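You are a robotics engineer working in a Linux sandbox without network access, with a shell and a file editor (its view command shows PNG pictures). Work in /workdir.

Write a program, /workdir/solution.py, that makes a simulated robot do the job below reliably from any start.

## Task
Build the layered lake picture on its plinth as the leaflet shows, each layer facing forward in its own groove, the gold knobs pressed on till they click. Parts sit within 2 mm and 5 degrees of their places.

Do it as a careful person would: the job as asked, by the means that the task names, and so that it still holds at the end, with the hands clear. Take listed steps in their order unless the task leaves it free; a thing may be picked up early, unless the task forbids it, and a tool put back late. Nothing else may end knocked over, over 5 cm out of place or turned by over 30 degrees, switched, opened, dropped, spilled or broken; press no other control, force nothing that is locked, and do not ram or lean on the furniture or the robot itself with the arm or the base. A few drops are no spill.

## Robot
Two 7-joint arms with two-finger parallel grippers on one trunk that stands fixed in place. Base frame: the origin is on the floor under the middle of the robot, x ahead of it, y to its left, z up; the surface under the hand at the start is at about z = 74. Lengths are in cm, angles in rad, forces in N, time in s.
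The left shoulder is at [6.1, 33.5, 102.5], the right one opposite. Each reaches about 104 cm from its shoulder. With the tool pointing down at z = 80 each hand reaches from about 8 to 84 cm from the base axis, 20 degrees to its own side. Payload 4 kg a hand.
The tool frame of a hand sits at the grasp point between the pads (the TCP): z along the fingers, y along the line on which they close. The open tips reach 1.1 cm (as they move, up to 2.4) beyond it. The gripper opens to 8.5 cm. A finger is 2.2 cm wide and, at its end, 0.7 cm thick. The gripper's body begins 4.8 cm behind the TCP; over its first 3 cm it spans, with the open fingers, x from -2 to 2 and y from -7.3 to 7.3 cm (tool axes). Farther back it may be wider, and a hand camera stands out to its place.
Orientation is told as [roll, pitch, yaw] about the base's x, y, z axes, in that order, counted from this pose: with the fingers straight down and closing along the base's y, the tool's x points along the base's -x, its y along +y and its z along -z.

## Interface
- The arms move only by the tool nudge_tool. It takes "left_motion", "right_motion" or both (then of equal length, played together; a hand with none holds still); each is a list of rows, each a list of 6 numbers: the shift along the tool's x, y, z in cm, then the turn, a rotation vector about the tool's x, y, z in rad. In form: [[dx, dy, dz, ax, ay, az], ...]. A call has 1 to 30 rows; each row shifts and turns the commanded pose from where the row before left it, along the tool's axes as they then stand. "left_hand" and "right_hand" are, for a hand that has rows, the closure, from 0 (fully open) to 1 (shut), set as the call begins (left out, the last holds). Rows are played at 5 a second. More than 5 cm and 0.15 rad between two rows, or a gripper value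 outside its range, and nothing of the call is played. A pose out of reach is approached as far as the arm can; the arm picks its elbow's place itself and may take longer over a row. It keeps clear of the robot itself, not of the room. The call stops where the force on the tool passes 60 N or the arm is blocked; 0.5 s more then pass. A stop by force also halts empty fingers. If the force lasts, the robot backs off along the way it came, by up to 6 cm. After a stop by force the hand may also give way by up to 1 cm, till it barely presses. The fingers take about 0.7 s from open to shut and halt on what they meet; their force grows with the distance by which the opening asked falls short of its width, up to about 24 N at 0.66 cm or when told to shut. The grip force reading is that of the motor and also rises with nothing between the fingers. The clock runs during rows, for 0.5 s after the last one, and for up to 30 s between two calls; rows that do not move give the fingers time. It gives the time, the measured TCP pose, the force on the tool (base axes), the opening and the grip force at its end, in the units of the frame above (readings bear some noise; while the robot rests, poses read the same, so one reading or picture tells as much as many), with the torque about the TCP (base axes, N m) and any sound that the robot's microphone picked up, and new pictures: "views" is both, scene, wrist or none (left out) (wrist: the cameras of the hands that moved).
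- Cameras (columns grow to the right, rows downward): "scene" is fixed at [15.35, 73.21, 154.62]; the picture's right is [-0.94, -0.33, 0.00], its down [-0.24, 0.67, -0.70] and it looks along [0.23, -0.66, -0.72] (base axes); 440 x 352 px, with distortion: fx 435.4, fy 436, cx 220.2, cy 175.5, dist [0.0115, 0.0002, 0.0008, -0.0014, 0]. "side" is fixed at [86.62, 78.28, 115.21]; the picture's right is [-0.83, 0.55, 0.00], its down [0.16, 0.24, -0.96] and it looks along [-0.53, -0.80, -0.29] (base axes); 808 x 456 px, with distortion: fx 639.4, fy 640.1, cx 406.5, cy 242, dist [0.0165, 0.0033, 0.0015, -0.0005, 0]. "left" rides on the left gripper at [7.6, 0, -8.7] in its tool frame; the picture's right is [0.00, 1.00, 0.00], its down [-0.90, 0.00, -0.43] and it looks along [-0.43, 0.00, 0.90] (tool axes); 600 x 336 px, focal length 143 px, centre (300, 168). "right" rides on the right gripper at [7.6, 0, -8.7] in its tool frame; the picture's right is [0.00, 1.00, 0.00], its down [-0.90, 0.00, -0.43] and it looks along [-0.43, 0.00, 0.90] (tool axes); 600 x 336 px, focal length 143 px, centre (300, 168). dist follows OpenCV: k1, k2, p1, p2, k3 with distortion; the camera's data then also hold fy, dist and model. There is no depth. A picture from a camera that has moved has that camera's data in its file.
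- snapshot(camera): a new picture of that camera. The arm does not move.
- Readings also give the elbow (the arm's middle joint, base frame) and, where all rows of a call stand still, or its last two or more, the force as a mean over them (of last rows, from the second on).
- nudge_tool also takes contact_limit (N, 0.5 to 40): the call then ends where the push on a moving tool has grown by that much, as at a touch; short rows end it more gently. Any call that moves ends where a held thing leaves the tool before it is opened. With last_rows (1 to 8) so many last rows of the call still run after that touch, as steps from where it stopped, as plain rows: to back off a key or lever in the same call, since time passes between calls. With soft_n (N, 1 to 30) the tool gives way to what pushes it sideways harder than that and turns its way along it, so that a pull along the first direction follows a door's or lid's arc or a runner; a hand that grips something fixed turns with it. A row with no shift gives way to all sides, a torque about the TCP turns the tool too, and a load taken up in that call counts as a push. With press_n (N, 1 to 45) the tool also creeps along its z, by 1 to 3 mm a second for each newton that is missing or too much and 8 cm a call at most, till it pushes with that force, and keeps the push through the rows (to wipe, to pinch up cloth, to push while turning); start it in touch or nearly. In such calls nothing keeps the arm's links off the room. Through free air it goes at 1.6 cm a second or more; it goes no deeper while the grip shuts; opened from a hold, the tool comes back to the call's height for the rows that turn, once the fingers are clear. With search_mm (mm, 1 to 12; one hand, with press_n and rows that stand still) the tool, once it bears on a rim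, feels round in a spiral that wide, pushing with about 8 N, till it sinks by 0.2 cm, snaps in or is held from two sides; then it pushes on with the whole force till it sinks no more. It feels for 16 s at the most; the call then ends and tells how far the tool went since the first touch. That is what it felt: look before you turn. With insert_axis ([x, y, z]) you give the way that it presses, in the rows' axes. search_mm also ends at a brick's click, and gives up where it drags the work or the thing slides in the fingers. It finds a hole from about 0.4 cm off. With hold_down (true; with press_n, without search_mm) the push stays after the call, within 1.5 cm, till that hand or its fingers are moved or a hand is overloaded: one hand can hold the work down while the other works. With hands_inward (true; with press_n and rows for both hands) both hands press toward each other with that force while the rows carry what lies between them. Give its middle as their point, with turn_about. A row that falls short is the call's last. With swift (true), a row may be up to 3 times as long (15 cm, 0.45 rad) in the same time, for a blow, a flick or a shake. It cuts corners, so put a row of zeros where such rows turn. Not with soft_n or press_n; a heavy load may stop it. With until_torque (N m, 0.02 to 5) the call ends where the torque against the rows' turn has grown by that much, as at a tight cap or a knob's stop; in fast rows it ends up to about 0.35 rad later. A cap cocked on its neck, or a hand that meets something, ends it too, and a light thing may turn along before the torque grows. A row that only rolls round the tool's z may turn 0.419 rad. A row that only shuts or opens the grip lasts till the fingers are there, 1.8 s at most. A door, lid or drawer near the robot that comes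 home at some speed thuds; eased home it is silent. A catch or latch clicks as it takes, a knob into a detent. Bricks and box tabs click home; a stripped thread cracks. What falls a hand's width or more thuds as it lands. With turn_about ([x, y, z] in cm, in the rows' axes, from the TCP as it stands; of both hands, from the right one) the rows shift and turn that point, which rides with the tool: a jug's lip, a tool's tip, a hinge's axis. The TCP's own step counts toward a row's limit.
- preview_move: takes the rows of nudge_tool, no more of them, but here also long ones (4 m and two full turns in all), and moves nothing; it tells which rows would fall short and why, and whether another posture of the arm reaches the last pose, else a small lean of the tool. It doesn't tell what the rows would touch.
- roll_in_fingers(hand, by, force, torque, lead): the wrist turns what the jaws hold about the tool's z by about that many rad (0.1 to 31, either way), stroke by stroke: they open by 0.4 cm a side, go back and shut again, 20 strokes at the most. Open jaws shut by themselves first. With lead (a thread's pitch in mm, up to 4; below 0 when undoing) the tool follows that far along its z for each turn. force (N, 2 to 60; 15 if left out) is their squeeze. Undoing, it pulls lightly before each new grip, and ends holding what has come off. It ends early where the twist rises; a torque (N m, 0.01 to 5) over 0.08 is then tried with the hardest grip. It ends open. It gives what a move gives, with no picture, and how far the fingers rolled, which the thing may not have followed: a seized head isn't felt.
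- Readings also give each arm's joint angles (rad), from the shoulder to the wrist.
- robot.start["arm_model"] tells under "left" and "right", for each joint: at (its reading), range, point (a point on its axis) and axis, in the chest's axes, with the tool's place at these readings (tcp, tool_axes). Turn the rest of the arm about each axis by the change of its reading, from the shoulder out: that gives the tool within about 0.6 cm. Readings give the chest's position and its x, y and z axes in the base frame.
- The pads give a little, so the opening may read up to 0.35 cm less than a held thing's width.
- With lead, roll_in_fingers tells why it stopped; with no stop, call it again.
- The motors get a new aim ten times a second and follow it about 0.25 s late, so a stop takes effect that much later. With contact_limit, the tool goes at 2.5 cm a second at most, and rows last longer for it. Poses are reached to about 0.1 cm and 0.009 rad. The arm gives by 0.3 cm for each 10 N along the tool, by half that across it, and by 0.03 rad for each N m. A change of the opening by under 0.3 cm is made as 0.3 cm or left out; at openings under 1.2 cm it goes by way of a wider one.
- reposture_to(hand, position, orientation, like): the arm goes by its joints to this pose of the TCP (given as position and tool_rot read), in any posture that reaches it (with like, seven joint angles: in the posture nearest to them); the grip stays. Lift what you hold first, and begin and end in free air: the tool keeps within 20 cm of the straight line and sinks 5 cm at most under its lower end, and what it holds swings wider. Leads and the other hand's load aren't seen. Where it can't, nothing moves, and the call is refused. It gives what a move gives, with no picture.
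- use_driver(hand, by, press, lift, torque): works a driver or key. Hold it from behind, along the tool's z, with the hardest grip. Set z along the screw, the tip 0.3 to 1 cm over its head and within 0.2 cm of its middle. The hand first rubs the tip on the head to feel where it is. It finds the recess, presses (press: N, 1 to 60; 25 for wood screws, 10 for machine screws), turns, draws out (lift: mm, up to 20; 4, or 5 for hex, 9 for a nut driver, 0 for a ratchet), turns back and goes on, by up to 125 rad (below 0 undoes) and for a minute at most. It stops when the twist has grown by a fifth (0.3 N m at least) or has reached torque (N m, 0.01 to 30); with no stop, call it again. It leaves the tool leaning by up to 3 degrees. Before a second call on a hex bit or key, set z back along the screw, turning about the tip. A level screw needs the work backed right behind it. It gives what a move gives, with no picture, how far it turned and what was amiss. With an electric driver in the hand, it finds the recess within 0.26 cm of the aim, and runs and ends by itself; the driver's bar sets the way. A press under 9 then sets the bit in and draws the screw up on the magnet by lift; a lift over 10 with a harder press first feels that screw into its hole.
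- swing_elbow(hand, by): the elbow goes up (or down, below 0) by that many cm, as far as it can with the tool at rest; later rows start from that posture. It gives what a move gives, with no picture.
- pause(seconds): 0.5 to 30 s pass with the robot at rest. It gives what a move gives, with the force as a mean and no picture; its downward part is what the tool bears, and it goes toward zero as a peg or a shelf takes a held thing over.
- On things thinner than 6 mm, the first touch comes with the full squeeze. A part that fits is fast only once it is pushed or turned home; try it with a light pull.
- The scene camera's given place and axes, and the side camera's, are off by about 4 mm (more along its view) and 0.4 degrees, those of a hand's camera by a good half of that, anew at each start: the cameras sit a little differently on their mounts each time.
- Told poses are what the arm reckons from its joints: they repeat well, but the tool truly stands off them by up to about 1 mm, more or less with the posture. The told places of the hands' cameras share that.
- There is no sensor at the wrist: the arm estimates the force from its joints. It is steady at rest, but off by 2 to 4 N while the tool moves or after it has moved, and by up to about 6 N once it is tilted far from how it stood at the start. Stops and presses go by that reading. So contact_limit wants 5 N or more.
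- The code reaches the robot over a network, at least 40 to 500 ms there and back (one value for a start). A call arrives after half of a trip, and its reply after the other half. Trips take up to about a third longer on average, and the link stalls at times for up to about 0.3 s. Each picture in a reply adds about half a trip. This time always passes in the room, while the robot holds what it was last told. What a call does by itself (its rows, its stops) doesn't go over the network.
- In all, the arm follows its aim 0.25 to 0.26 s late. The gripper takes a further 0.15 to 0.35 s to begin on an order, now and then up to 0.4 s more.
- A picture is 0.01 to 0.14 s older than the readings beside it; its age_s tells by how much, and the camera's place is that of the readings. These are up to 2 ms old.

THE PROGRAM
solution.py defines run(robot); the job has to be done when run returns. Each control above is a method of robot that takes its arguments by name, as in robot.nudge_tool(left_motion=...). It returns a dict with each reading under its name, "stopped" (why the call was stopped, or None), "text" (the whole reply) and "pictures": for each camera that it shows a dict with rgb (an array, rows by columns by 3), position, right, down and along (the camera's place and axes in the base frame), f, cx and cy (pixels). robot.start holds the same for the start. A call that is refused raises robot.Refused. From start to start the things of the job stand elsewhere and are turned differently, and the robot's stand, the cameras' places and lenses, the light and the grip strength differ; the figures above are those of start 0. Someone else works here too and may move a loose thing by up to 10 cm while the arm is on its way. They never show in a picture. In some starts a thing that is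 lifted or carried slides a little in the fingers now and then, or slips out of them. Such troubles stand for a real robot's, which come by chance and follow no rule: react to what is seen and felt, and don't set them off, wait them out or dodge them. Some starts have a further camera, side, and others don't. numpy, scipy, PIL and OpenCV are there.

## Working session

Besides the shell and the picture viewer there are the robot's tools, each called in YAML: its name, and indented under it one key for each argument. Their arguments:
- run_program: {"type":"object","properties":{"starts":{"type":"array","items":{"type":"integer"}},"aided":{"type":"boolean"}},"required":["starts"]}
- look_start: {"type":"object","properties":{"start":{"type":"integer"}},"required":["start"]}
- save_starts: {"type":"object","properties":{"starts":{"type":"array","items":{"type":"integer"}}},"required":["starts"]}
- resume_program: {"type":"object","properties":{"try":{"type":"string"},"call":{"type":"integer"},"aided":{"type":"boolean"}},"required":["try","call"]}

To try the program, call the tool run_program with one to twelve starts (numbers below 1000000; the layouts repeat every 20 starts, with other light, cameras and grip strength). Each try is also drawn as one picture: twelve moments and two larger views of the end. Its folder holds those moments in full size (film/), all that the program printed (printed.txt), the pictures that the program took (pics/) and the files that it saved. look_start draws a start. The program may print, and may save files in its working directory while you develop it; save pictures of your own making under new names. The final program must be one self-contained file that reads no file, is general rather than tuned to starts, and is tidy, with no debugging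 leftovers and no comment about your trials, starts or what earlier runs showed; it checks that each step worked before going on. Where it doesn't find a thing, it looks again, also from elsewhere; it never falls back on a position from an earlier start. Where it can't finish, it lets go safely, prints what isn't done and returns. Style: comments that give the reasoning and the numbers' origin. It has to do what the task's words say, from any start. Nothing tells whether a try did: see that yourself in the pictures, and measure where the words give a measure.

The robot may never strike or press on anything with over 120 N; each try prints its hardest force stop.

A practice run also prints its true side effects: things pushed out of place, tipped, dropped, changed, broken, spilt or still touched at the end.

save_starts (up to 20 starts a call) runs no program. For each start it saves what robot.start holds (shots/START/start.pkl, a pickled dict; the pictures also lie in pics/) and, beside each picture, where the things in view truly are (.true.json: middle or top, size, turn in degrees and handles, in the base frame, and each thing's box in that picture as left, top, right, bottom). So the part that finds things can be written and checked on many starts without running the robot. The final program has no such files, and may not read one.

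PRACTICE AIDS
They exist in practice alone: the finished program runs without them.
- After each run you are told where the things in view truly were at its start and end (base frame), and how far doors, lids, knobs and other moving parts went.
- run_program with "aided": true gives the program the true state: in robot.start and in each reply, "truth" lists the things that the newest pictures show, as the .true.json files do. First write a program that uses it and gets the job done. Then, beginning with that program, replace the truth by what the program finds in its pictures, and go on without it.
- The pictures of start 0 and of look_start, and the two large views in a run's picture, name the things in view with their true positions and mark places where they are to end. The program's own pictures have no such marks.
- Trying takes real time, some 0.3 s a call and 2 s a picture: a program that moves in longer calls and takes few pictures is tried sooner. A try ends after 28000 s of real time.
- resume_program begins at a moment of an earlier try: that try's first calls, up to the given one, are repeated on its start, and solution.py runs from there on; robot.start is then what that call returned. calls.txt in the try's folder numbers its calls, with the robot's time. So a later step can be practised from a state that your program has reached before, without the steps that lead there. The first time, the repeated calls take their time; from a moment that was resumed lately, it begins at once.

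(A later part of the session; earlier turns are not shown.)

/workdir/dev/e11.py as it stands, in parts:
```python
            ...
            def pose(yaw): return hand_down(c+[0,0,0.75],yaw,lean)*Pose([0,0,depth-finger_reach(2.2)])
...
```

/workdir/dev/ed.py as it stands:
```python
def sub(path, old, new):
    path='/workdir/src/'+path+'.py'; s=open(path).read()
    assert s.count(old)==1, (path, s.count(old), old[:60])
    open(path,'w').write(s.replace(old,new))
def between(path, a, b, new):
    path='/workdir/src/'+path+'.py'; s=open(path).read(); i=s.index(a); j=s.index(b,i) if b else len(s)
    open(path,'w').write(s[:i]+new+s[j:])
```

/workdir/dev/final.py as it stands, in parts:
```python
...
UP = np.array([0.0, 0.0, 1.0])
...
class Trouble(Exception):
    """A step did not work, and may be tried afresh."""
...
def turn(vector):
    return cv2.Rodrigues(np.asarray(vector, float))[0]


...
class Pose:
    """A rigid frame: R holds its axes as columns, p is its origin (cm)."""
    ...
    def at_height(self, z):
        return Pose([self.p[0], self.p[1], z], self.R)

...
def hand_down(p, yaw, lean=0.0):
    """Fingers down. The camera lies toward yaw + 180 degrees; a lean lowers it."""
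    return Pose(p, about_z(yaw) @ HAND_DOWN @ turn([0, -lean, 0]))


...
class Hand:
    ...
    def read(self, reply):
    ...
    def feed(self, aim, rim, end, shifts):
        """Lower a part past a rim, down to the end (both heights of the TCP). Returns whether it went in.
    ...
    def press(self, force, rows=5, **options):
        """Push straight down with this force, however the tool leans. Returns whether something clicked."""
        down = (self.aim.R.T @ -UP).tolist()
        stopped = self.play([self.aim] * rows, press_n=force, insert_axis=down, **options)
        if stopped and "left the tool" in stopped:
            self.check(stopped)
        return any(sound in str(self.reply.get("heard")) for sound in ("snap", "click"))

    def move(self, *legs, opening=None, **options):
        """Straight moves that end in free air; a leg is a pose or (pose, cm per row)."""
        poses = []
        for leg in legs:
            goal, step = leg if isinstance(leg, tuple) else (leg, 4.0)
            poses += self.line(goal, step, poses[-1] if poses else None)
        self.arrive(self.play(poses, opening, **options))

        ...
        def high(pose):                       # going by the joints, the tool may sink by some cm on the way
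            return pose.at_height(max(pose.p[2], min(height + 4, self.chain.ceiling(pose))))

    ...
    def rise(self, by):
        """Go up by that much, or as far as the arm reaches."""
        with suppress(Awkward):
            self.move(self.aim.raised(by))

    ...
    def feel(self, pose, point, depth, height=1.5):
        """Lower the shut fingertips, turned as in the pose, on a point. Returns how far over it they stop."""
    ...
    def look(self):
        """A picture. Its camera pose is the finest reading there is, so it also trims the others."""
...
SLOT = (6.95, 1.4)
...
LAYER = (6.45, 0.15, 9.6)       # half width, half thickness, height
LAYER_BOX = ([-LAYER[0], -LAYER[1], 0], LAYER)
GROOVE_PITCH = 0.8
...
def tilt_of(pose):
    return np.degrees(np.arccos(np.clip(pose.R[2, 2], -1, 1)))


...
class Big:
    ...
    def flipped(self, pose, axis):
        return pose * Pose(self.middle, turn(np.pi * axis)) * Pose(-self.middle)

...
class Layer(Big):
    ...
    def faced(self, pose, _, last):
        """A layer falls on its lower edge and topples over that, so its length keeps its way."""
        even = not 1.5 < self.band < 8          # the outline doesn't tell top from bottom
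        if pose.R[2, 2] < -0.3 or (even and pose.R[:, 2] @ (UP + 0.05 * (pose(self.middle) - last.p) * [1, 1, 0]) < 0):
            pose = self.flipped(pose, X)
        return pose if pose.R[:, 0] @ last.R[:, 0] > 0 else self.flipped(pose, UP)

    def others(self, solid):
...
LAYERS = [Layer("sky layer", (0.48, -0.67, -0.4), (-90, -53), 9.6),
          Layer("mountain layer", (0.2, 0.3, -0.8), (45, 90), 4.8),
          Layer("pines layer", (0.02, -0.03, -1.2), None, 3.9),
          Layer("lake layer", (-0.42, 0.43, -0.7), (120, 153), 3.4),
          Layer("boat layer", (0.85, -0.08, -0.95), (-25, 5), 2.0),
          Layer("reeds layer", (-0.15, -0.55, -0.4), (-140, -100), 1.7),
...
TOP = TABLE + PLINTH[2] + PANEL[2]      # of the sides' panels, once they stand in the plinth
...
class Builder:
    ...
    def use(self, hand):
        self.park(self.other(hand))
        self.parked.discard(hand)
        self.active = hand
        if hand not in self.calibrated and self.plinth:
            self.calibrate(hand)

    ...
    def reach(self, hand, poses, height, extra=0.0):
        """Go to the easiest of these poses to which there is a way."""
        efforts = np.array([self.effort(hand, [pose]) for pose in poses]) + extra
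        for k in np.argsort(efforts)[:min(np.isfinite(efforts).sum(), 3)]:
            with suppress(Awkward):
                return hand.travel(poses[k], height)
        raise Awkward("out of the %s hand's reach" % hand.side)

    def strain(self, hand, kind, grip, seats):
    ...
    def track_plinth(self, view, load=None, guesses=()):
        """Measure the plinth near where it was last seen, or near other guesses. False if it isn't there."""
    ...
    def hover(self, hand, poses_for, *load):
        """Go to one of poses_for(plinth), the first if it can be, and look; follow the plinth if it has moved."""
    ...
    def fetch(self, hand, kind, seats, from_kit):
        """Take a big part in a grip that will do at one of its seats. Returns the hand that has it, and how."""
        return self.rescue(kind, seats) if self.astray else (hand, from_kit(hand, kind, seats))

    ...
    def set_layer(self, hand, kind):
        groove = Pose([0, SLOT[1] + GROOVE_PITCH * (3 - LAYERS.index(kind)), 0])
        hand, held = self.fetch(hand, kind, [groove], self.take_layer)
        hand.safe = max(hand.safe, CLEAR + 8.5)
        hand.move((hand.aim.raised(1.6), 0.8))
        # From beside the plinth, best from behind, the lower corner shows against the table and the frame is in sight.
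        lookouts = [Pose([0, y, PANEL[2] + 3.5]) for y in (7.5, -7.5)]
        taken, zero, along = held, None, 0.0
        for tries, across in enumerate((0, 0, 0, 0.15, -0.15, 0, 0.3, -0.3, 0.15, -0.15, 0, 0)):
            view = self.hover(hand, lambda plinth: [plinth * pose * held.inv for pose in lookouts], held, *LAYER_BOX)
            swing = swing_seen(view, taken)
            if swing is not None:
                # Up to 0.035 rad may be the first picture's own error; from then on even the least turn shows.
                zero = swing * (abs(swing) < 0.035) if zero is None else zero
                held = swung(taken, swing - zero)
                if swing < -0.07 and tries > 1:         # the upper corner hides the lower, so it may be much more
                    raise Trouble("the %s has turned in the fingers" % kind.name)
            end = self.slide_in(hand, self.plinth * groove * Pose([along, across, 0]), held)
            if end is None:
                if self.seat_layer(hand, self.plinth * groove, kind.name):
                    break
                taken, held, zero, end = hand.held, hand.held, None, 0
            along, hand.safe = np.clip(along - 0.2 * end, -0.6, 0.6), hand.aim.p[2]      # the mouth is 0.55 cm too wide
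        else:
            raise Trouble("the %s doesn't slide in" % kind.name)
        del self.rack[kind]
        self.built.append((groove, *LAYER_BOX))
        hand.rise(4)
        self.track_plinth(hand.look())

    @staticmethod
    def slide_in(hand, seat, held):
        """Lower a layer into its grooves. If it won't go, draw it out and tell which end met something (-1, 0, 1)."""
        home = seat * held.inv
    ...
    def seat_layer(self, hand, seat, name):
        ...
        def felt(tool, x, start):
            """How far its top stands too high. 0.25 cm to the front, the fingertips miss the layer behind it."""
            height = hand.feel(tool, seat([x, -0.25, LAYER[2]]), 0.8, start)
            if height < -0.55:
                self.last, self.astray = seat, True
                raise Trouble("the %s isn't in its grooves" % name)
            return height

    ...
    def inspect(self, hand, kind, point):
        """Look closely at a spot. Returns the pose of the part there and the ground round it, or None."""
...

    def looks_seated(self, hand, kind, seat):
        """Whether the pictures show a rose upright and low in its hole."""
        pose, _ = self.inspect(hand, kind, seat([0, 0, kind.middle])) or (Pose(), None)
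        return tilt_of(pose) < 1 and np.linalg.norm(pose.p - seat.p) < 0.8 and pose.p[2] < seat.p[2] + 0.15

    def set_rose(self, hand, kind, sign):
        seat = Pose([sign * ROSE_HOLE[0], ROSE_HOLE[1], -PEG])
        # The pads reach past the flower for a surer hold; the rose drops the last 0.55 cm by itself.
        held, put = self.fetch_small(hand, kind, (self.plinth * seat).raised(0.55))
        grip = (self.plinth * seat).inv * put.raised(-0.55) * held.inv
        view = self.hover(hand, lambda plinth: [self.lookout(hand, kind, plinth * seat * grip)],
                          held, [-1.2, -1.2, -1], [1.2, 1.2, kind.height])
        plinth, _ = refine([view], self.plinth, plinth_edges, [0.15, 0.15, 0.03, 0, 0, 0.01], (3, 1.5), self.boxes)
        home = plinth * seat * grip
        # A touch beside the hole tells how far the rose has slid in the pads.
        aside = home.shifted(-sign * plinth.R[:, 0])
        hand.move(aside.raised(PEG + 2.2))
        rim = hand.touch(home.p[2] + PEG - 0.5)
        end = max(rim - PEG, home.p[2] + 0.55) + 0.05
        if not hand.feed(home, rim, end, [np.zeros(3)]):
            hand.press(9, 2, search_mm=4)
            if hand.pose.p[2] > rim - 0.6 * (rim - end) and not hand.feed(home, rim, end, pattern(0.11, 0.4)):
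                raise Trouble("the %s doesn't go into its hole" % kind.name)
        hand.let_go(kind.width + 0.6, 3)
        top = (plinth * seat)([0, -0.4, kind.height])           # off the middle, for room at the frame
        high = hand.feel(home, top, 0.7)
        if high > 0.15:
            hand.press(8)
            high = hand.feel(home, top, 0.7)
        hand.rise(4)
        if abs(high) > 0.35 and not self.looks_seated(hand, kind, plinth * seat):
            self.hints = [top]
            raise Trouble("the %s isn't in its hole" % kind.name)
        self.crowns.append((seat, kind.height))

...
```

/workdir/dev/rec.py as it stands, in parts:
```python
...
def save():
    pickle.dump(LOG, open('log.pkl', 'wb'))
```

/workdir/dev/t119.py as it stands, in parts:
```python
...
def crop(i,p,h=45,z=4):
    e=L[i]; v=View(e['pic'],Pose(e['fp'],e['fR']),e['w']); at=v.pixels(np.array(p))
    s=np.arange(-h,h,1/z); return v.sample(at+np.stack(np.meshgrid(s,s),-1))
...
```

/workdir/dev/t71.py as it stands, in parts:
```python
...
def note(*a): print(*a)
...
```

View /tmp/m.png

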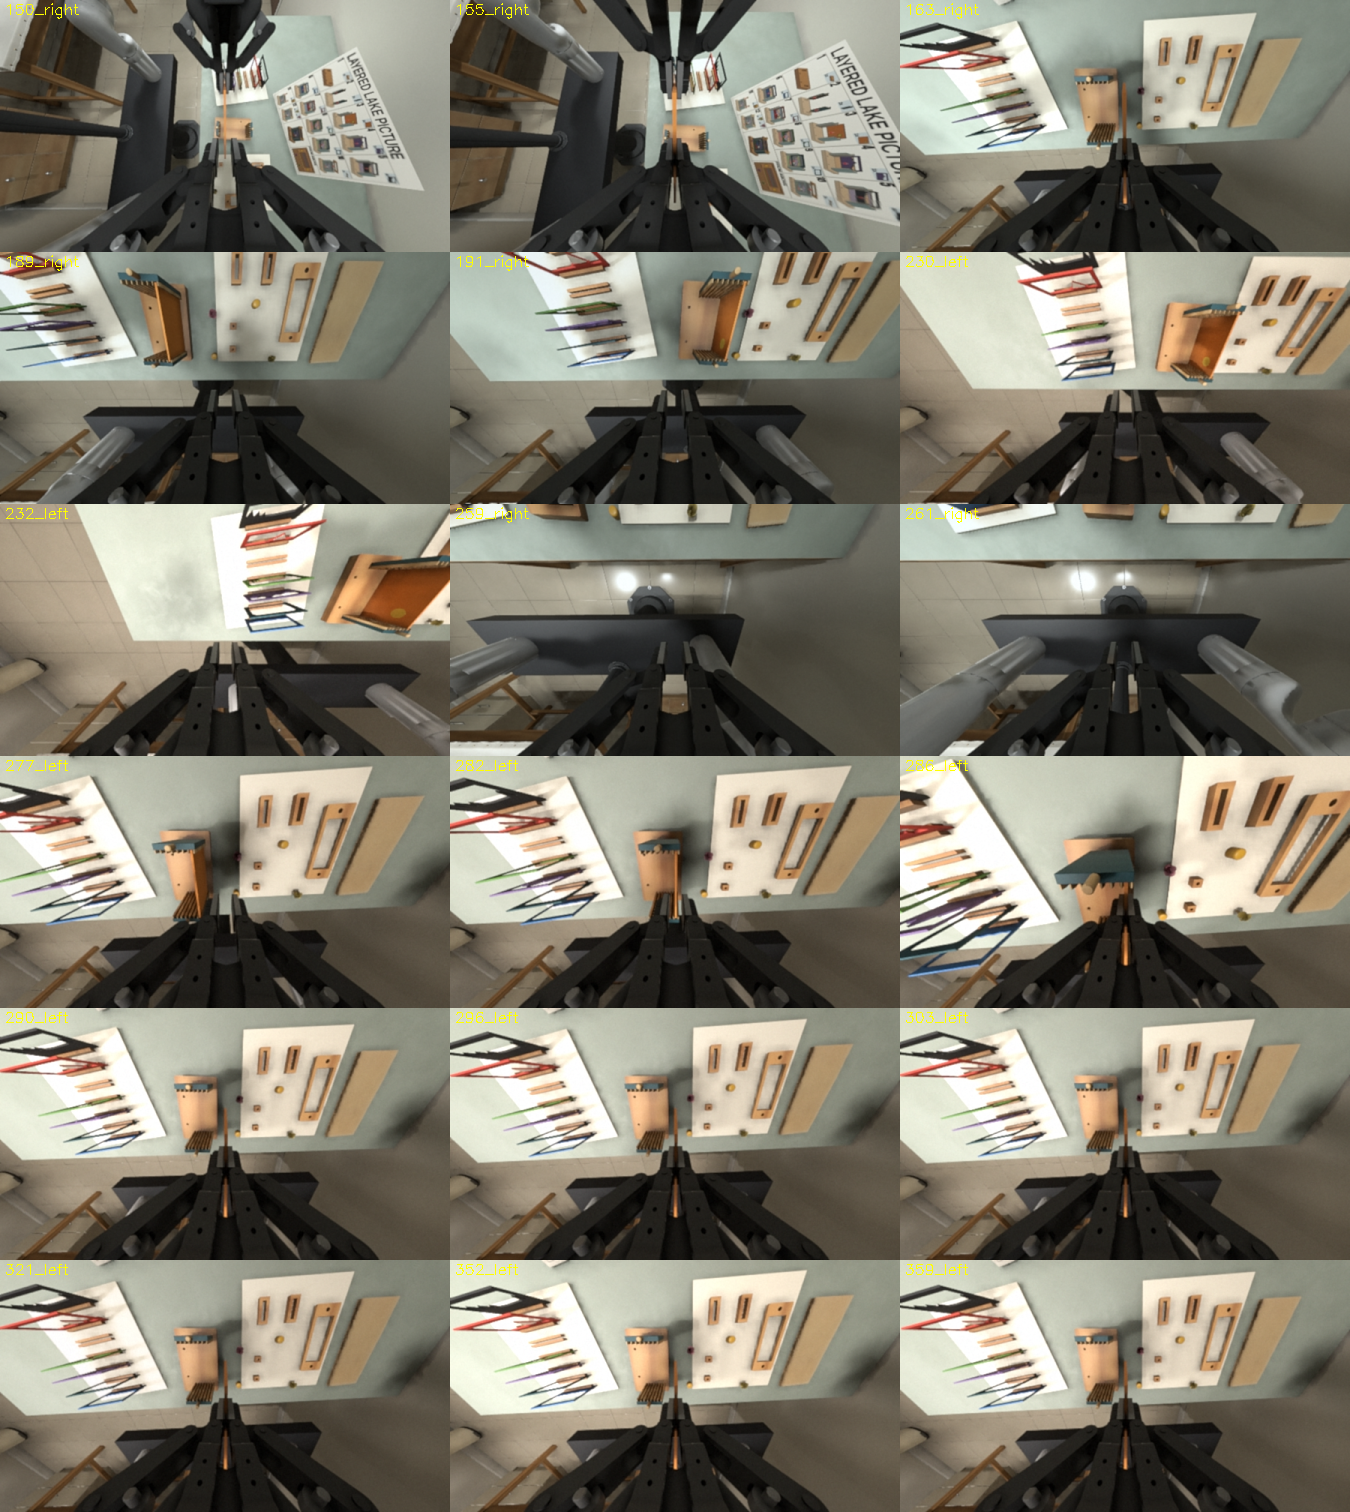

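View /tmp/m2.png

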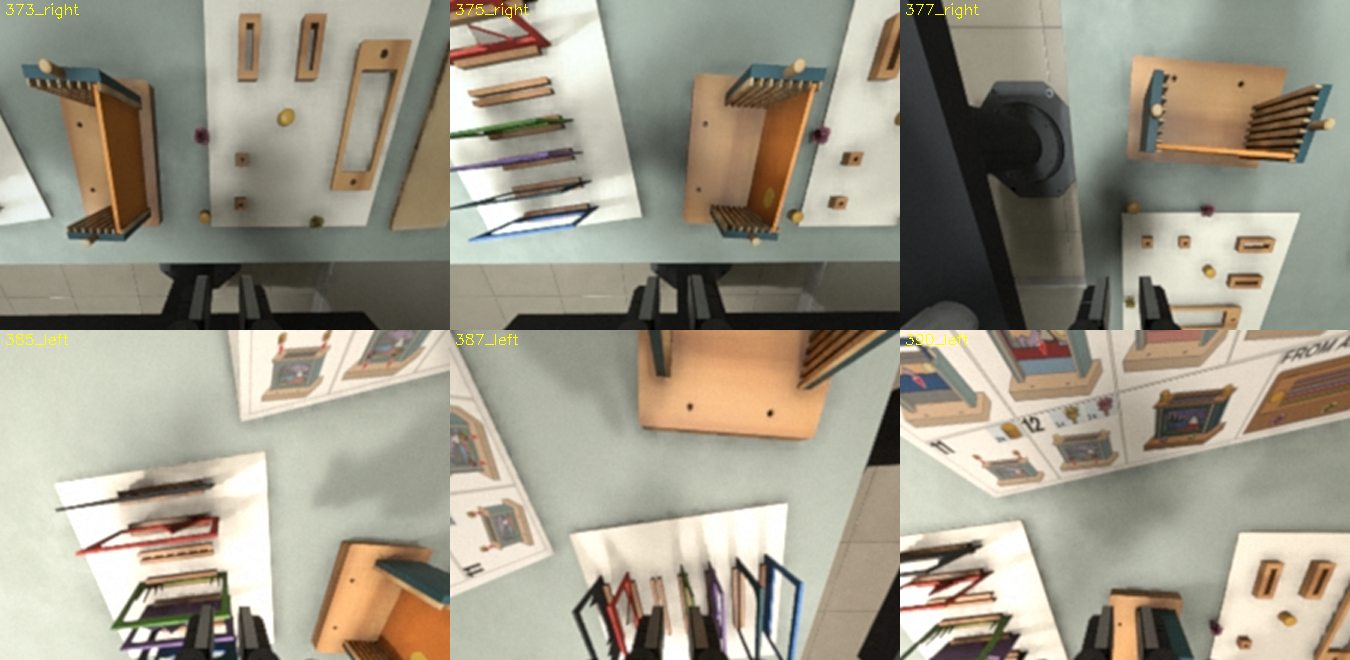

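```bash
cd /workdir; grep -n "def inspect" -A48 src/o_small.py | cut -c1-130;  grep -n "def fetch_small" -A62 src/o_small.py | cut -c1-130; grep -n "class GreenRose" -B28 -A22 src/f_small.py | cut -c1-130; grep -n "^PEG\|^TOP\|^CLEAR\|^LAYER\|^PANEL\|^ROSE_HOLE\|^GROOVE" src/*.py
```

```text
48:    def inspect(self, hand, kind, point):
49-        """Look closely at a spot. Returns the pose of the part there and the ground round it, or None."""
50-        views = []
51-        for _ in range(3):
52-            views += self.close_looks(hand, point, views)
53-            outlines = [o for o in (Outline(view, point, kind, hand.table) for view in views) if 1.5 < o.area < 7]
54-            if len(outlines) < 2 or (kind is not PinkRose and (goldness(outlines) > 0) != (kind is Knob)):
55-                note("  not", kind.name, point, len(outlines), len(outlines) > 1 and goldness(outlines))
56-                return None
57-            pose, cost, lead = pose_small(outlines, kind, point)
58-            note("  small", kind.name, views[-1].index, pose([0, 0, 1 if kind is Knob else 1.3]), pose.R[:, 2], "cost %.2f lead
59-            point = pose([0, 0, kind.middle])
60-            if cost > 2.6:                # not the same in all pictures: it may have been moved meanwhile
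61-                views = []
62-            elif lead > 0.3 or len(views) > 3:
63-                # What rests on a level top has that top's height, which is known better than it is seen.
64-                gap = LEVELS - lowest(pose, kind)
65-                gap = gap[np.abs(gap - 0.15).argmin()]
66-                pose = pose.raised(gap * (abs(gap - 0.15) < 0.4))
67-                return pose, Ground([outline.view for outline in outlines] + [self.overview],
68-                                    pose(kind.solid * [1.25, 1.25, 1]))
69-        return None
70-
71-    def locate(self, hand, kind):
72-        """Find a loose part of this kind, from one high place after another."""
73-        middle = (self.plinth.p[:2] + self.board.p[:2]) / 2
74-        places = [middle + [-4, 0], middle + [8, 0], self.plinth.p[:2] + [-8, 14], self.plinth.p[:2] + [8, 12],
75-                  self.board.p[:2] + [-8, -14]]
76-        tried = []
77-        for place in [None] * (self.overview is not None) + places:
78-            if place is not None:
79-                try:
80-                    self.overview = self.look_down(hand, place, TOP + 26, [0, np.pi])
81-                except Awkward:
82-                    continue
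83-            for point in self.hints + small_spots(self.overview, kind, self.obstacles()[:1], middle):
84-                taken = tried + self.emptied * (place is None) + [(self.plinth * seat).p for seat, _ in self.crowns]
85-                off_table = point[0] < 12 or self.leaflet.inv(point)[0] > 1
86-                if off_table or any(np.linalg.norm((point - other)[:2]) < 2 for other in taken):
87-                    continue
88-                found = self.inspect(hand, kind, point)
89-                if found:
90-                    self.emptied.append(point)
91-                    return found
92-                tried.append(point)
93-            if place is not None:
94-                self.emptied = []
95-        raise Awkward("no loose %s is to be seen" % kind.name)
96-
290:    def fetch_small(self, hand, kind, goal):
291-        """Pick up a part in a grip that will do at the goal; one that lies awkwardly is first turned over."""
292-        found, shunned = self.locate(hand, kind), []
293-        for _ in range(5):
294-            way, heir = self.plan_step(hand, kind, *found, goal, shunned)
295-            if way is None:
296-                self.shove(hand, kind, *found)
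297-                raise Trouble("the %s can't be gripped as it lies" % kind.name)
298-            pick, put, grip = way
299-            note("  way", heir and heir.side, put.p, "lean %.0f pick %.0f put %.0f" % (180 - tilt_of(grip), 180 - tilt_of(pick
300-            held = self.take_small(hand, kind, pick, grip)
301-            if heir is None:
302-                return held, put
303-            self.put_down(hand, kind, put * held.inv)
304-            self.emptied = [point for point in self.emptied if np.linalg.norm(point - put.p) > 4]
305-            if heir is not hand:
306-                raise Awkward("the %s is easier for the other hand" % kind.name)
307-            found = self.inspect(hand, kind, put([0, 0, kind.middle]))
308-            if found is None:
309-                raise Trouble("the %s has rolled away" % kind.name)
310-        raise Awkward("the %s can't be gripped as it lies" % kind.name)
311-
312-    def place_knob(self, hand, seat):
313-        """Put a knob loosely over its pin.
314-
315-        Returns the tool's pose there, the middle of the knob's top, and where the knob was gripped.
316-        """
317-        top = Pose([0, SLOT[1], PANEL[2] + PLATE[2]])
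318-        held, put = self.fetch_small(hand, Knob, self.plinth * seat)
319-        grip = (self.plinth * seat).inv * put * held.inv
320-        # The frame has some play on the plinth, so the pin is found from the plate, seen from right above it.
321-        view = self.hover(hand, lambda plinth: [self.lookout(hand, Knob, plinth * seat * grip)],
322-                          held, [-1, -1, 0], [1, 1, 3.5])
323-        plate, fit = refine([view], self.plinth * top, fitted_plate_edges, [0.15, 0.15, 0.03, 0, 0, 0.01], (3, 1.5))
324-        note("  plate", view.index, fit.x[:3], np.degrees(fit.x[5]), fit.error[:2], fit.count, fit.sought)
325-        home = plate * top.inv * seat * grip
326-        depth = PIN - PLATE[2]
327-        # A touch off the pin's middle tells how far the knob has slid in the pads.
328-        aside = home.shifted(0.35 * home.R[:, 1])
329-        hand.move(aside.raised(3.5), aside.raised(depth + 2))
330-        rim = hand.touch(home.p[2] + depth - 0.25)
331-        note("  rim %.2f" % (rim - home.p[2] - depth))
332-        # The hole has under 1 mm of play and the arm scatters by half that, so the nearest places get two goes.
333-        if not hand.feed(home, rim, max(rim - depth, home.p[2]) + 0.2, pattern(0.11, 0.25) + pattern(0.1, 0.42)):
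334-            raise Trouble("the knob doesn't go on its pin")
335-        middle = np.r_[(hand.pose * held).p[:2], (self.plinth * seat).p[2] + Knob.height]
336-        source = hand.origin
337-        hand.let_go(Knob.width + 0.8, 3.5)
338-        return home, middle, source
339-
340-    def set_knob(self, hand, sign):
341-        seat = Pose([sign * SLOT[0], SLOT[1], PANEL[2] + PLATE[2]])
342-        home, middle, source = self.place_knob(hand, seat)
343-        # The pads would slide along the knob before it clicks, so their tips press it home: squarely, if the arm can.
344-        tool = hand_down(middle + 4.5 * UP, home.yaw - np.pi)
345-        if hand.chain.follow(hand.line(tool), hand.q) is None:
346-            tool = home
347-        for _ in range(2):
348-            high = hand.feel(tool, middle, 0.7)
349-            note("  top %.2f" % high)
350-            if high < -0.35:
351-                raise Trouble("the knob isn't on its pin")
352-            # Till it clicks, it stands 0.2 cm high; one that stands much higher is askew.
21-class Knob:
22-    """A round part's frame lies at the end that goes first onto its seat; z runs to its top."""
23-    name, hues = "gold knob", (-95, -58)
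24-    width, height = 1.9, 2.0            # between the pads; from end to end
25-    middle = 1.0                        # height of the coloured body's middle
26-    body = rings([(0.95, 0), (0.95, 1.7), (0.86, 1.91), (0.65, 2.0)])
27-    blur = np.full(len(body), 0.04)     # how far the outline may stray from these points
28-    peg, solid = None, body
29-    flank = (0.0, 1.8)                  # from where to where the pads can bear on it
30-    rests = ((0, 0), (90, 0))           # how it can safely be put down: its tilt, and how far it is left to drop
31-    tilts = (0, 90, 180)                # the ways in which it can rest on a level top
32-    propped = (30,)                     # those in which it can lean on a board's edge or a block
33-    ready = (0,)                        # those from which it can be taken to its seat: here, deep in the pads
34-
35-
36-class PinkRose:
37-    name, hues = "pink rose", (0, 50)
38-    width, height, middle = 2.2, 2.6, 1.9
39-    body = rings([(0.88, 1.3), (1.15, 2.3), (0.6, 2.6)])
40-    blur = np.repeat([0.04, 0.15, 0.15], 24)        # the disc under the petals is truly round
41-    peg = rings([(0.29, 0), (0.29, 1.3)], 8)
42-    solid = np.r_[peg, rings([(0.88, 1.3), (1.1, 1.5), (1.1, 2.6)])]
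43-    flank = (1.5, 2.6)
44-    rests = ((62, 0), (90, 0), (90, 0.6), (102, 0.3))       # tilted further, it rolls back on its head
45-    tilts = ready = (0, 62, 90, 152, 180)
46-    propped = (35,)
47-
48-
49:class GreenRose(PinkRose):
50-    name, hues = "green rose", (-100, -62)
51-
52-
53-class Outline:
54-    """The blob of a small part's colour round a point in a picture, enlarged for finer edges."""
55-    ZOOM = 3
56-    WAYS = rings([(1, 0)])[:, :2]
57-
58-    def __init__(self, view, point, kind, table):
59-        self.view = view
60-        self.scale = self.ZOOM * view.f / view.camera.inv(point)[2]        # enlarged pixels per cm
61-        half = int(3.6 * self.scale)
62-        self.corner = view.pixels(point) - half / self.ZOOM
63-        steps = np.arange(2 * half + 1) / self.ZOOM
64-        self.colours = Colours(view.sample(self.corner + np.stack(np.meshgrid(steps, steps), -1)), table)
65-        self.wood = self.colours.dyed(-62, -20, 0.16)
66-        dyed = ndimage.binary_opening(self.colours.dyed(*kind.hues, 0.24), iterations=2)
67-        blobs, _ = ndimage.label(ndimage.binary_closing(dyed, iterations=2))
68-        rows, columns = np.indices(blobs.shape)
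69-        shares = np.bincount(blobs[np.hypot(rows - half, columns - half) < 1.6 * self.scale])
70-        shares[0] = 0
71-        self.mask = ndimage.binary_fill_holes(blobs == shares.argmax()) & (shares.max() > 0)
src/d_models.py:7:ROSE_HOLE = (4.0, -3.6)
src/d_models.py:41:PANEL = (0.435, 2.97, 9.8)      # half thickness, half width, height
src/d_models.py:102:LAYER = (6.45, 0.15, 9.6)       # half width, half thickness, height
src/d_models.py:103:LAYER_BOX = ([-LAYER[0], -LAYER[1], 0], LAYER)
src/d_models.py:104:GROOVE_PITCH = 0.8
src/f_small.py:17:PEG = 1.3                                                 # the length of a rose's peg
src/g_fallen.py:190:LAYERS = [Layer("sky layer", (0.48, -0.67, -0.4), (-90, -53), 9.6),
src/m_builder.py:5:TOP = TABLE + PLINTH[2] + PANEL[2]      # of the sides' panels, once they stand in the plinth
src/m_builder.py:6:CLEAR = TOP + 6.5                       # TCP height at which empty fingers pass over pins and knobs
```

```bash
cd /workdir; grep -n "def use" -A16 src/m_builder.py | cut -c1-130; grep -n "def track_plinth" -A24 src/m_builder.py | cut -c1-130; grep -n "def close_looks" -A30 src/o_small.py | cut -c1-130; grep -n "^LEVELS" src/*.py; python3 - <<'EOF'
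from PIL import Image
a=Image.open('/workdir/runs/047_start520/film/'+sorted(__import__('os').listdir('/workdir/runs/047_start520/film'))[-1]); print(a.size)
w,h=a.size; a.crop((w*0.35,h*0.15,w*0.8,h*0.65)).resize((900,int(900*0.5*h/(0.45*w))),Image.LANCZOS).save('/tmp/m.png')
EOF
```

```text
69:    def use(self, hand):
70-        self.park(self.other(hand))
71-        self.parked.discard(hand)
72-        self.active = hand
73-        if hand not in self.calibrated and self.plinth:
74-            self.calibrate(hand)
75-
76-    @staticmethod
77-    def effort(hand, poses):
78-        """How far the last joint has to turn, and the tool to lean, to pass these poses; inf if out of reach."""
79-        postures = [hand.chain.posture(pose, margin=0.25) for pose in poses]
80-        if any(q is None for q in postures):
81-            return np.inf
82-        rolls = np.array([hand.q[6] + hand.q[2]] + [q[6] for q in postures])
83-        awkward = 4 * np.maximum(np.abs(rolls[1:]) - 2.2, 0).sum() + 30 * any(q[2] for q in postures)
84-        return np.abs(np.diff(rolls)).sum() + awkward + 100 * max(1 + pose.R[2, 2] for pose in poses)
85-
134:    def track_plinth(self, view, load=None, guesses=()):
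135-        """Measure the plinth near where it was last seen, or near other guesses. False if it isn't there."""
136-        def fitted(guess, *reaches):
137-            return refine([view], guess, self.edges, [0.5, 0.5, 0.05, 0, 0, 0.05], (*reaches, 6, 3, 1.5),
138-                          lambda view: self.boxes(view, load, guess))
139-
140-        pose, fit = fitted(self.plinth)
141-        if fit.share < 0.75:
142-            pose, fit = max([(pose, fit), fitted(self.plinth, 14, 10), *map(fitted, guesses)],
143-                            key=lambda found: found[1].share)
144-        note("  plinth", view.index, fit.x[:3], "%.2f" % np.degrees(fit.x[5]), fit.error[:2], fit.count, fit.sought)
145-        if fit.share < 0.55 or fit.error[:2].max() > 0.1:
146-            return False
147-        self.plinth = pose.at_height(TABLE + PLINTH[2])
148-        return True
149-
150-    def seek_plinth(self, hand):
151-        """Look for the plinth from high up. What is built on it hides part of it, so its wood is only a hint."""
152-        for shift in ([0, 0], [-6, -8], [-6, 8]):
153-            view = self.look_down(hand, self.plinth.p[:2] + shift, TOP + 27)
154-            pose, _ = find_plinth([view], self.plinth.p)
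155-            pose = pose * flat(0, 0, 0, np.pi * (abs(wrap(pose.yaw - self.plinth.yaw)) > np.pi / 2))
156-            note("  sought plinth", pose.p)
157-            guesses = [pose * Pose([x, y, 0]) for x in np.arange(-3, 4, 1.5) for y in (-1.5, 0, 1.5)]
158-            if self.track_plinth(view, None, guesses):
11:    def close_looks(self, hand, point, taken):
12-        """Pictures of a point from three sides and from 15 cm up; from sides other than those already taken."""
13-        boxes, hull = self.obstacles(), np.r_[BODY, finger_points(6, 7)]
14-        options, extra, margin = [], [], min(0.6 * boxes[0].distance(point[None])[0], 1.3)
15-        for z in (15, 20, 24):
16-            for yaw in np.arange(12) * np.pi / 6:
17-                poses = [camera_over(point + about_z(yaw) @ [x, y, 0], point[2] + z, yaw)
18-                         for x, y in ((2, -8), (-7, 0), (2, 8))]
19-                poses = [pose for pose in poses
20-                         if clearance(pose(hull), boxes) > 1.2 and self.effort(hand, [pose]) < np.inf
21-                         and not boxes[0].hides(pose(MOUNT.p), point[None], margin)[0]]
22-                ways = [pose for a, b in zip(poses, poses[1:]) for pose in hand.line(b, 2, a)]
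23-                if len(poses) > 1 and all(clearance(pose(hull), boxes) > 0.8 for pose in ways):
24-                    options.append(poses)
25-                    extra.append(z + 6 * (3 - len(poses))
26-                                 + sum(8 * np.cos(yaw - view.tool.yaw) ** 2 for view in taken[:1]))
27-            if sum(len(poses) == 3 for poses in options) > 4:
28-                break
29-        try:
30-            poses = self.easiest(hand, options, lambda poses: poses, np.array(extra))
31-        except Trouble:
32-            return []
33-        self.approach(hand, poses[0], 7.0)
34-        views = [hand.look()]
35-        for pose in poses[1:]:
36-            hand.move(pose)
37-            views.append(hand.look())
38-        return views
39-
40-    def approach(self, hand, goal, opening=None):
41-        """Go to a pose: low, if the way there is free, else over the frame."""
src/f_small.py:18:LEVELS = TABLE + np.array([0, BOARD[2], PLINTH[2]])       # what a small part may rest on
(640, 400)
```

View /tmp/m.png

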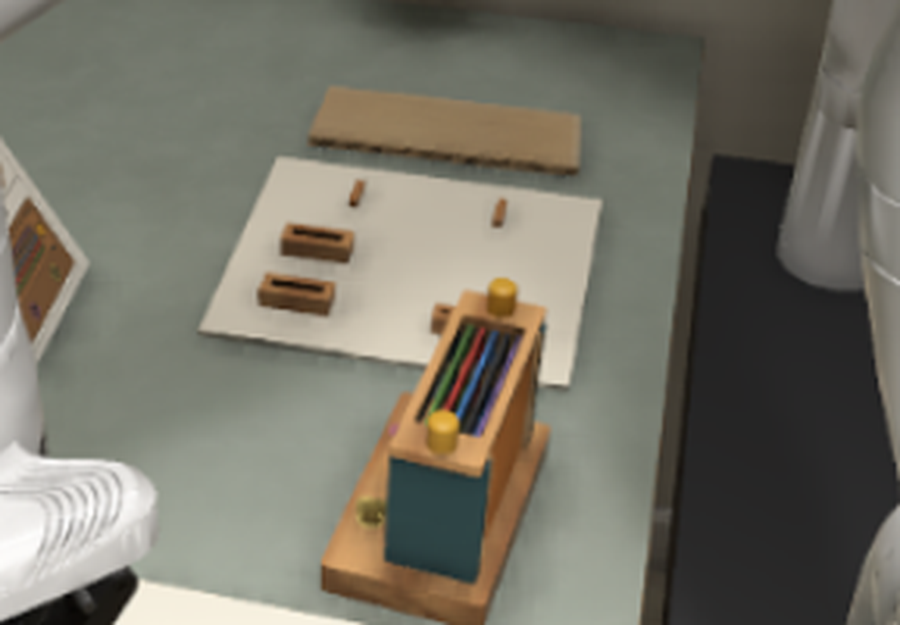

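```bash
cd /workdir; cat > /tmp/t.py <<'EOF'
exec(open('/workdir/dev/ed.py').read())
sub('g_fallen','''        """A layer falls on its lower edge and topples over that, so its length keeps its way."""
''','''        """A layer topples over its lower edge or tumbles in its plane: it faces the way that takes the lesser turn."""
''')
sub('g_fallen','''        return pose if pose.R[:, 0] @ last.R[:, 0] > 0 else self.flipped(pose, UP)
''','''        return pose if np.sum(pose.R[:, :2] * last.R[:, :2]) > 0 else self.flipped(pose, UP)
''')
sub('m_builder','''        groove = Pose([0, SLOT[1] + GROOVE_PITCH * (3 - LAYERS.index(kind)), 0])
        hand, held = self.fetch(hand, kind, [groove], self.take_layer)
''','''        groove = Pose([0, SLOT[1] + GROOVE_PITCH * (3 - LAYERS.index(kind)), 0])
        if not (self.astray and self.ran_home(hand, kind, groove)):
            hand = self.fit_layer(hand, kind, groove)
        del self.rack[kind]
        self.built.append((groove, *LAYER_BOX))
        hand.rise(4)
        self.track_plinth(hand.look())

    def ran_home(self, hand, kind, groove):
        """Whether a layer that was lost at the frame has run down its grooves by itself."""
        if np.linalg.norm((self.last(kind.middle) - (self.plinth * groove).p)[:2]) > 4:
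            return False
        self.use(hand)
        self.hover(hand, lambda plinth: [plinth * groove * hand_down([0, 0, LAYER[2] + 12], yaw) for yaw in (0, np.pi)])
        seat, tool = self.plinth * groove, hand.aim
        # Both its ends have to be at their height, and the next grooves empty. It may stick at any height.
        for x, y, there in ((-4.5, 0, True), (4.5, 0, True), (0, -GROOVE_PITCH, False)):
            height = hand.feel(tool, seat([x, y - FRONT, LAYER[2]]), 0.8, LAYER[2])
            note("  home? %.2f" % height)
            hand.move(hand.aim.at_height(tool.p[2]))
            if height > 0.25 or (height > -0.55) != there:
                return False
        return True

    def fit_layer(self, hand, kind, groove):
        """Fetch a layer and put it into its grooves. Returns the hand that did so."""
        hand, held = self.fetch(hand, kind, [groove], self.take_layer)
''')
sub('m_builder','''                    break
                taken, held, zero, end = hand.held, hand.held, None, 0
''','''                    return hand
                taken, held, zero, end = hand.held, hand.held, None, 0
''')
sub('m_builder','''        else:
            raise Trouble("the %s doesn't slide in" % kind.name)
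        del self.rack[kind]
        self.built.append((groove, *LAYER_BOX))
        hand.rise(4)
        self.track_plinth(hand.look())

    @staticmethod
''','''        raise Trouble("the %s doesn't slide in" % kind.name)

    @staticmethod
''')
sub('m_builder','''            """How far its top stands too high. 0.25 cm to the front, the fingertips miss the layer behind it."""
            height = hand.feel(tool, seat([x, -0.25, LAYER[2]]), 0.8, start)
''','''            """How far its top stands too high."""
            height = hand.feel(tool, seat([x, -FRONT, LAYER[2]]), 0.8, start)
''')
sub('m_builder','''CLEAR = TOP + 6.5                       # TCP height at which empty fingers pass over pins and knobs
''','''CLEAR = TOP + 6.5                       # TCP height at which empty fingers pass over pins and knobs
FRONT = 0.25                            # so far before a layer's middle, shut fingertips miss the layer behind it
''')
between('o_small','    def looks_seated(','    def set_rose(','''    def rose_seated(self, hand, kind, seat, high, searched):
        """Whether a rose is in its hole, given how far its top was felt to stand too high.

        One that lies on the plinth is just as high, so the touch alone will only do if nothing is seen
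        and the peg went in at the first go.
        """
        found = None
        with suppress(Awkward):
            found = self.inspect(hand, kind, seat([0, 0, kind.middle]))
        note("  seated?", found and (found[0].p - seat.p, tilt_of(found[0])), "%.2f" % high, searched)
        if found is None:
            return abs(high) < 0.35 and not searched
        off = found[0].p - seat.p
        return tilt_of(found[0]) < 1 and np.linalg.norm(off) < 0.8 and (abs(high) < 0.35 or off[2] < 0.15)

''')
sub('o_small','''        if not hand.feed(home, rim, end, [np.zeros(3)]):
            hand.press(9, 2, search_mm=4)
''','''        searched = not hand.feed(home, rim, end, [np.zeros(3)])
        if searched:
            hand.press(9, 2, search_mm=4)
''')
sub('o_small','''        if abs(high) > 0.35 and not self.looks_seated(hand, kind, plinth * seat):
''','''        if not self.rose_seated(hand, kind, plinth * seat, high, searched):
''')
EOF
python3 /tmp/t.py; sh dev/b.sh; python3 dev/fin.py; python3 dev/lint.py dev/final.py; sed -n '/def build/,$p' src/o_small.py | tail -32; grep -n "def hand_down" -A5 src/*.py | cut -c1-150; grep -n "def pose_small" -A42 src/f_small.py | cut -c1-130
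```

```text
never used: ['TRUTH', 'os', 'run', 'truth']
unused in cue {'view'}
2794 lines; long: []
never used: ['run']
unused in cue {'view'}
    def build(self):
        right, left = self.right, self.left
        steps = [("the look at the kit", self.survey, right),
                 ("the first side", self.set_side, right),
                 ("the second side", self.set_side, right),
                 *(("the " + layer.name, self.set_layer, left, layer) for layer in LAYERS),
                 ("the top plate", self.set_plate, right),
                 ("the left knob", self.set_knob, right, -1),
                 ("the right knob", self.set_knob, right, 1),
                 ("the green rose", self.set_rose, right, GreenRose, 1),
                 ("the pink rose", self.set_rose, right, PinkRose, -1)]
        for number, (_, *step) in enumerate(steps):
            try:
                self.attempt(*step)
            except GiveUp as why:
                print("Stopped: %s. Not done: %s." % (why, ", ".join(name for name, *_ in steps[number:])))
                break
        else:
            print("The lake picture is built.")
        for hand in (self.left, self.right):
            with suppress(*FAILURES):
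                self.park(hand)
src/a_head.py:94:def hand_down(p, yaw, lean=0.0):
src/a_head.py-95-    """Fingers down. The camera lies toward yaw + 180 degrees; a lean lowers it."""
src/a_head.py-96-    return Pose(p, about_z(yaw) @ HAND_DOWN @ turn([0, -lean, 0]))
128:def pose_small(outlines, kind, middle):
129-    """Try the ways in which the part can rest. Returns the best pose, its cost and its lead over any unlike one."""
130-    def trial(tilt, heading):
131-        pose = fit_small(outlines, kind, middle, tilted(tilt, heading))
132-        afloat = max(np.abs(LEVELS - lowest(pose, kind)).min() - 0.3, 0)
133-        cost = (np.mean([outline.mismatch(pose, kind) for outline in outlines])
134-                + 2 * afloat + 0.2 * (tilt in kind.propped))
135-        return cost, tilt, heading, pose
136-
137-    trials = [trial(tilt, heading) for tilt in kind.tilts + kind.propped for heading in headings(tilt, 15)]
138-    _, tilt, heading, _ = min(trials, key=lambda t: t[0])
139-    cost, _, _, pose = min((trial(tilt, heading + more) for more in range(-9, 10, 3)), key=lambda t: t[0])
140-    rival = min(t[0] for t in trials if t[3].R[:, 2] @ pose.R[:, 2] < 0.5)
141-    return pose, cost, rival - cost
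142-
143-
144-def goldness(outlines):
145-    """Above 0 for a knob, below for the green rose: their hues are close, but the knob is redder."""
146-    colours = np.concatenate([o.colours.tint[ndimage.binary_erosion(o.mask, iterations=5)] for o in outlines])
147-    bright = colours[colours[:, 2] >= np.median(colours[:, 2])]
148-    return np.median(bright[:, 0] + 0.2 * bright[:, 1]) - 0.11
149-
150-
151-def small_spots(view, kind, boxes, middle):
152-    """Where blobs of about this part's colour and size lie on the table, the likeliest first."""
153-    colours = view.colours
154-    blobs, _ = ndimage.label(ndimage.binary_opening(colours.dyed(*kind.hues, 0.25), np.ones((2, 2))))
155-    spots = []
156-    for number, window in enumerate(ndimage.find_objects(blobs), 1):
157-        pixels = np.argwhere(blobs[window] == number) + [window[0].start, window[1].start]
158-        pixel = pixels.mean(0)[::-1]
159-        if view.rays(pixel)[2] > -0.2:
160-            continue
161-        point = view.on_level(pixel, TABLE + 1.7)
162-        area = len(pixels) * (view.camera.inv(point)[2] / view.f) ** 2
163-        if 1.2 < area < 12 and len(pixels) > 0.35 * blobs[window].size and view.shows(point[None], boxes, 0)[0]:
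164-            red, blue, _ = np.median(colours.tint[tuple(pixels.T)], 0)
165-            gold = red + 0.2 * blue > 0.11
166-            other = kind is not PinkRose and gold != (kind is Knob)
167-            spots.append((np.linalg.norm(point[:2] - middle) + 25 * other, point))
168-    return [point for cost, point in sorted(spots, key=lambda spot: spot[0]) if cost < 75]
169-
170-
```

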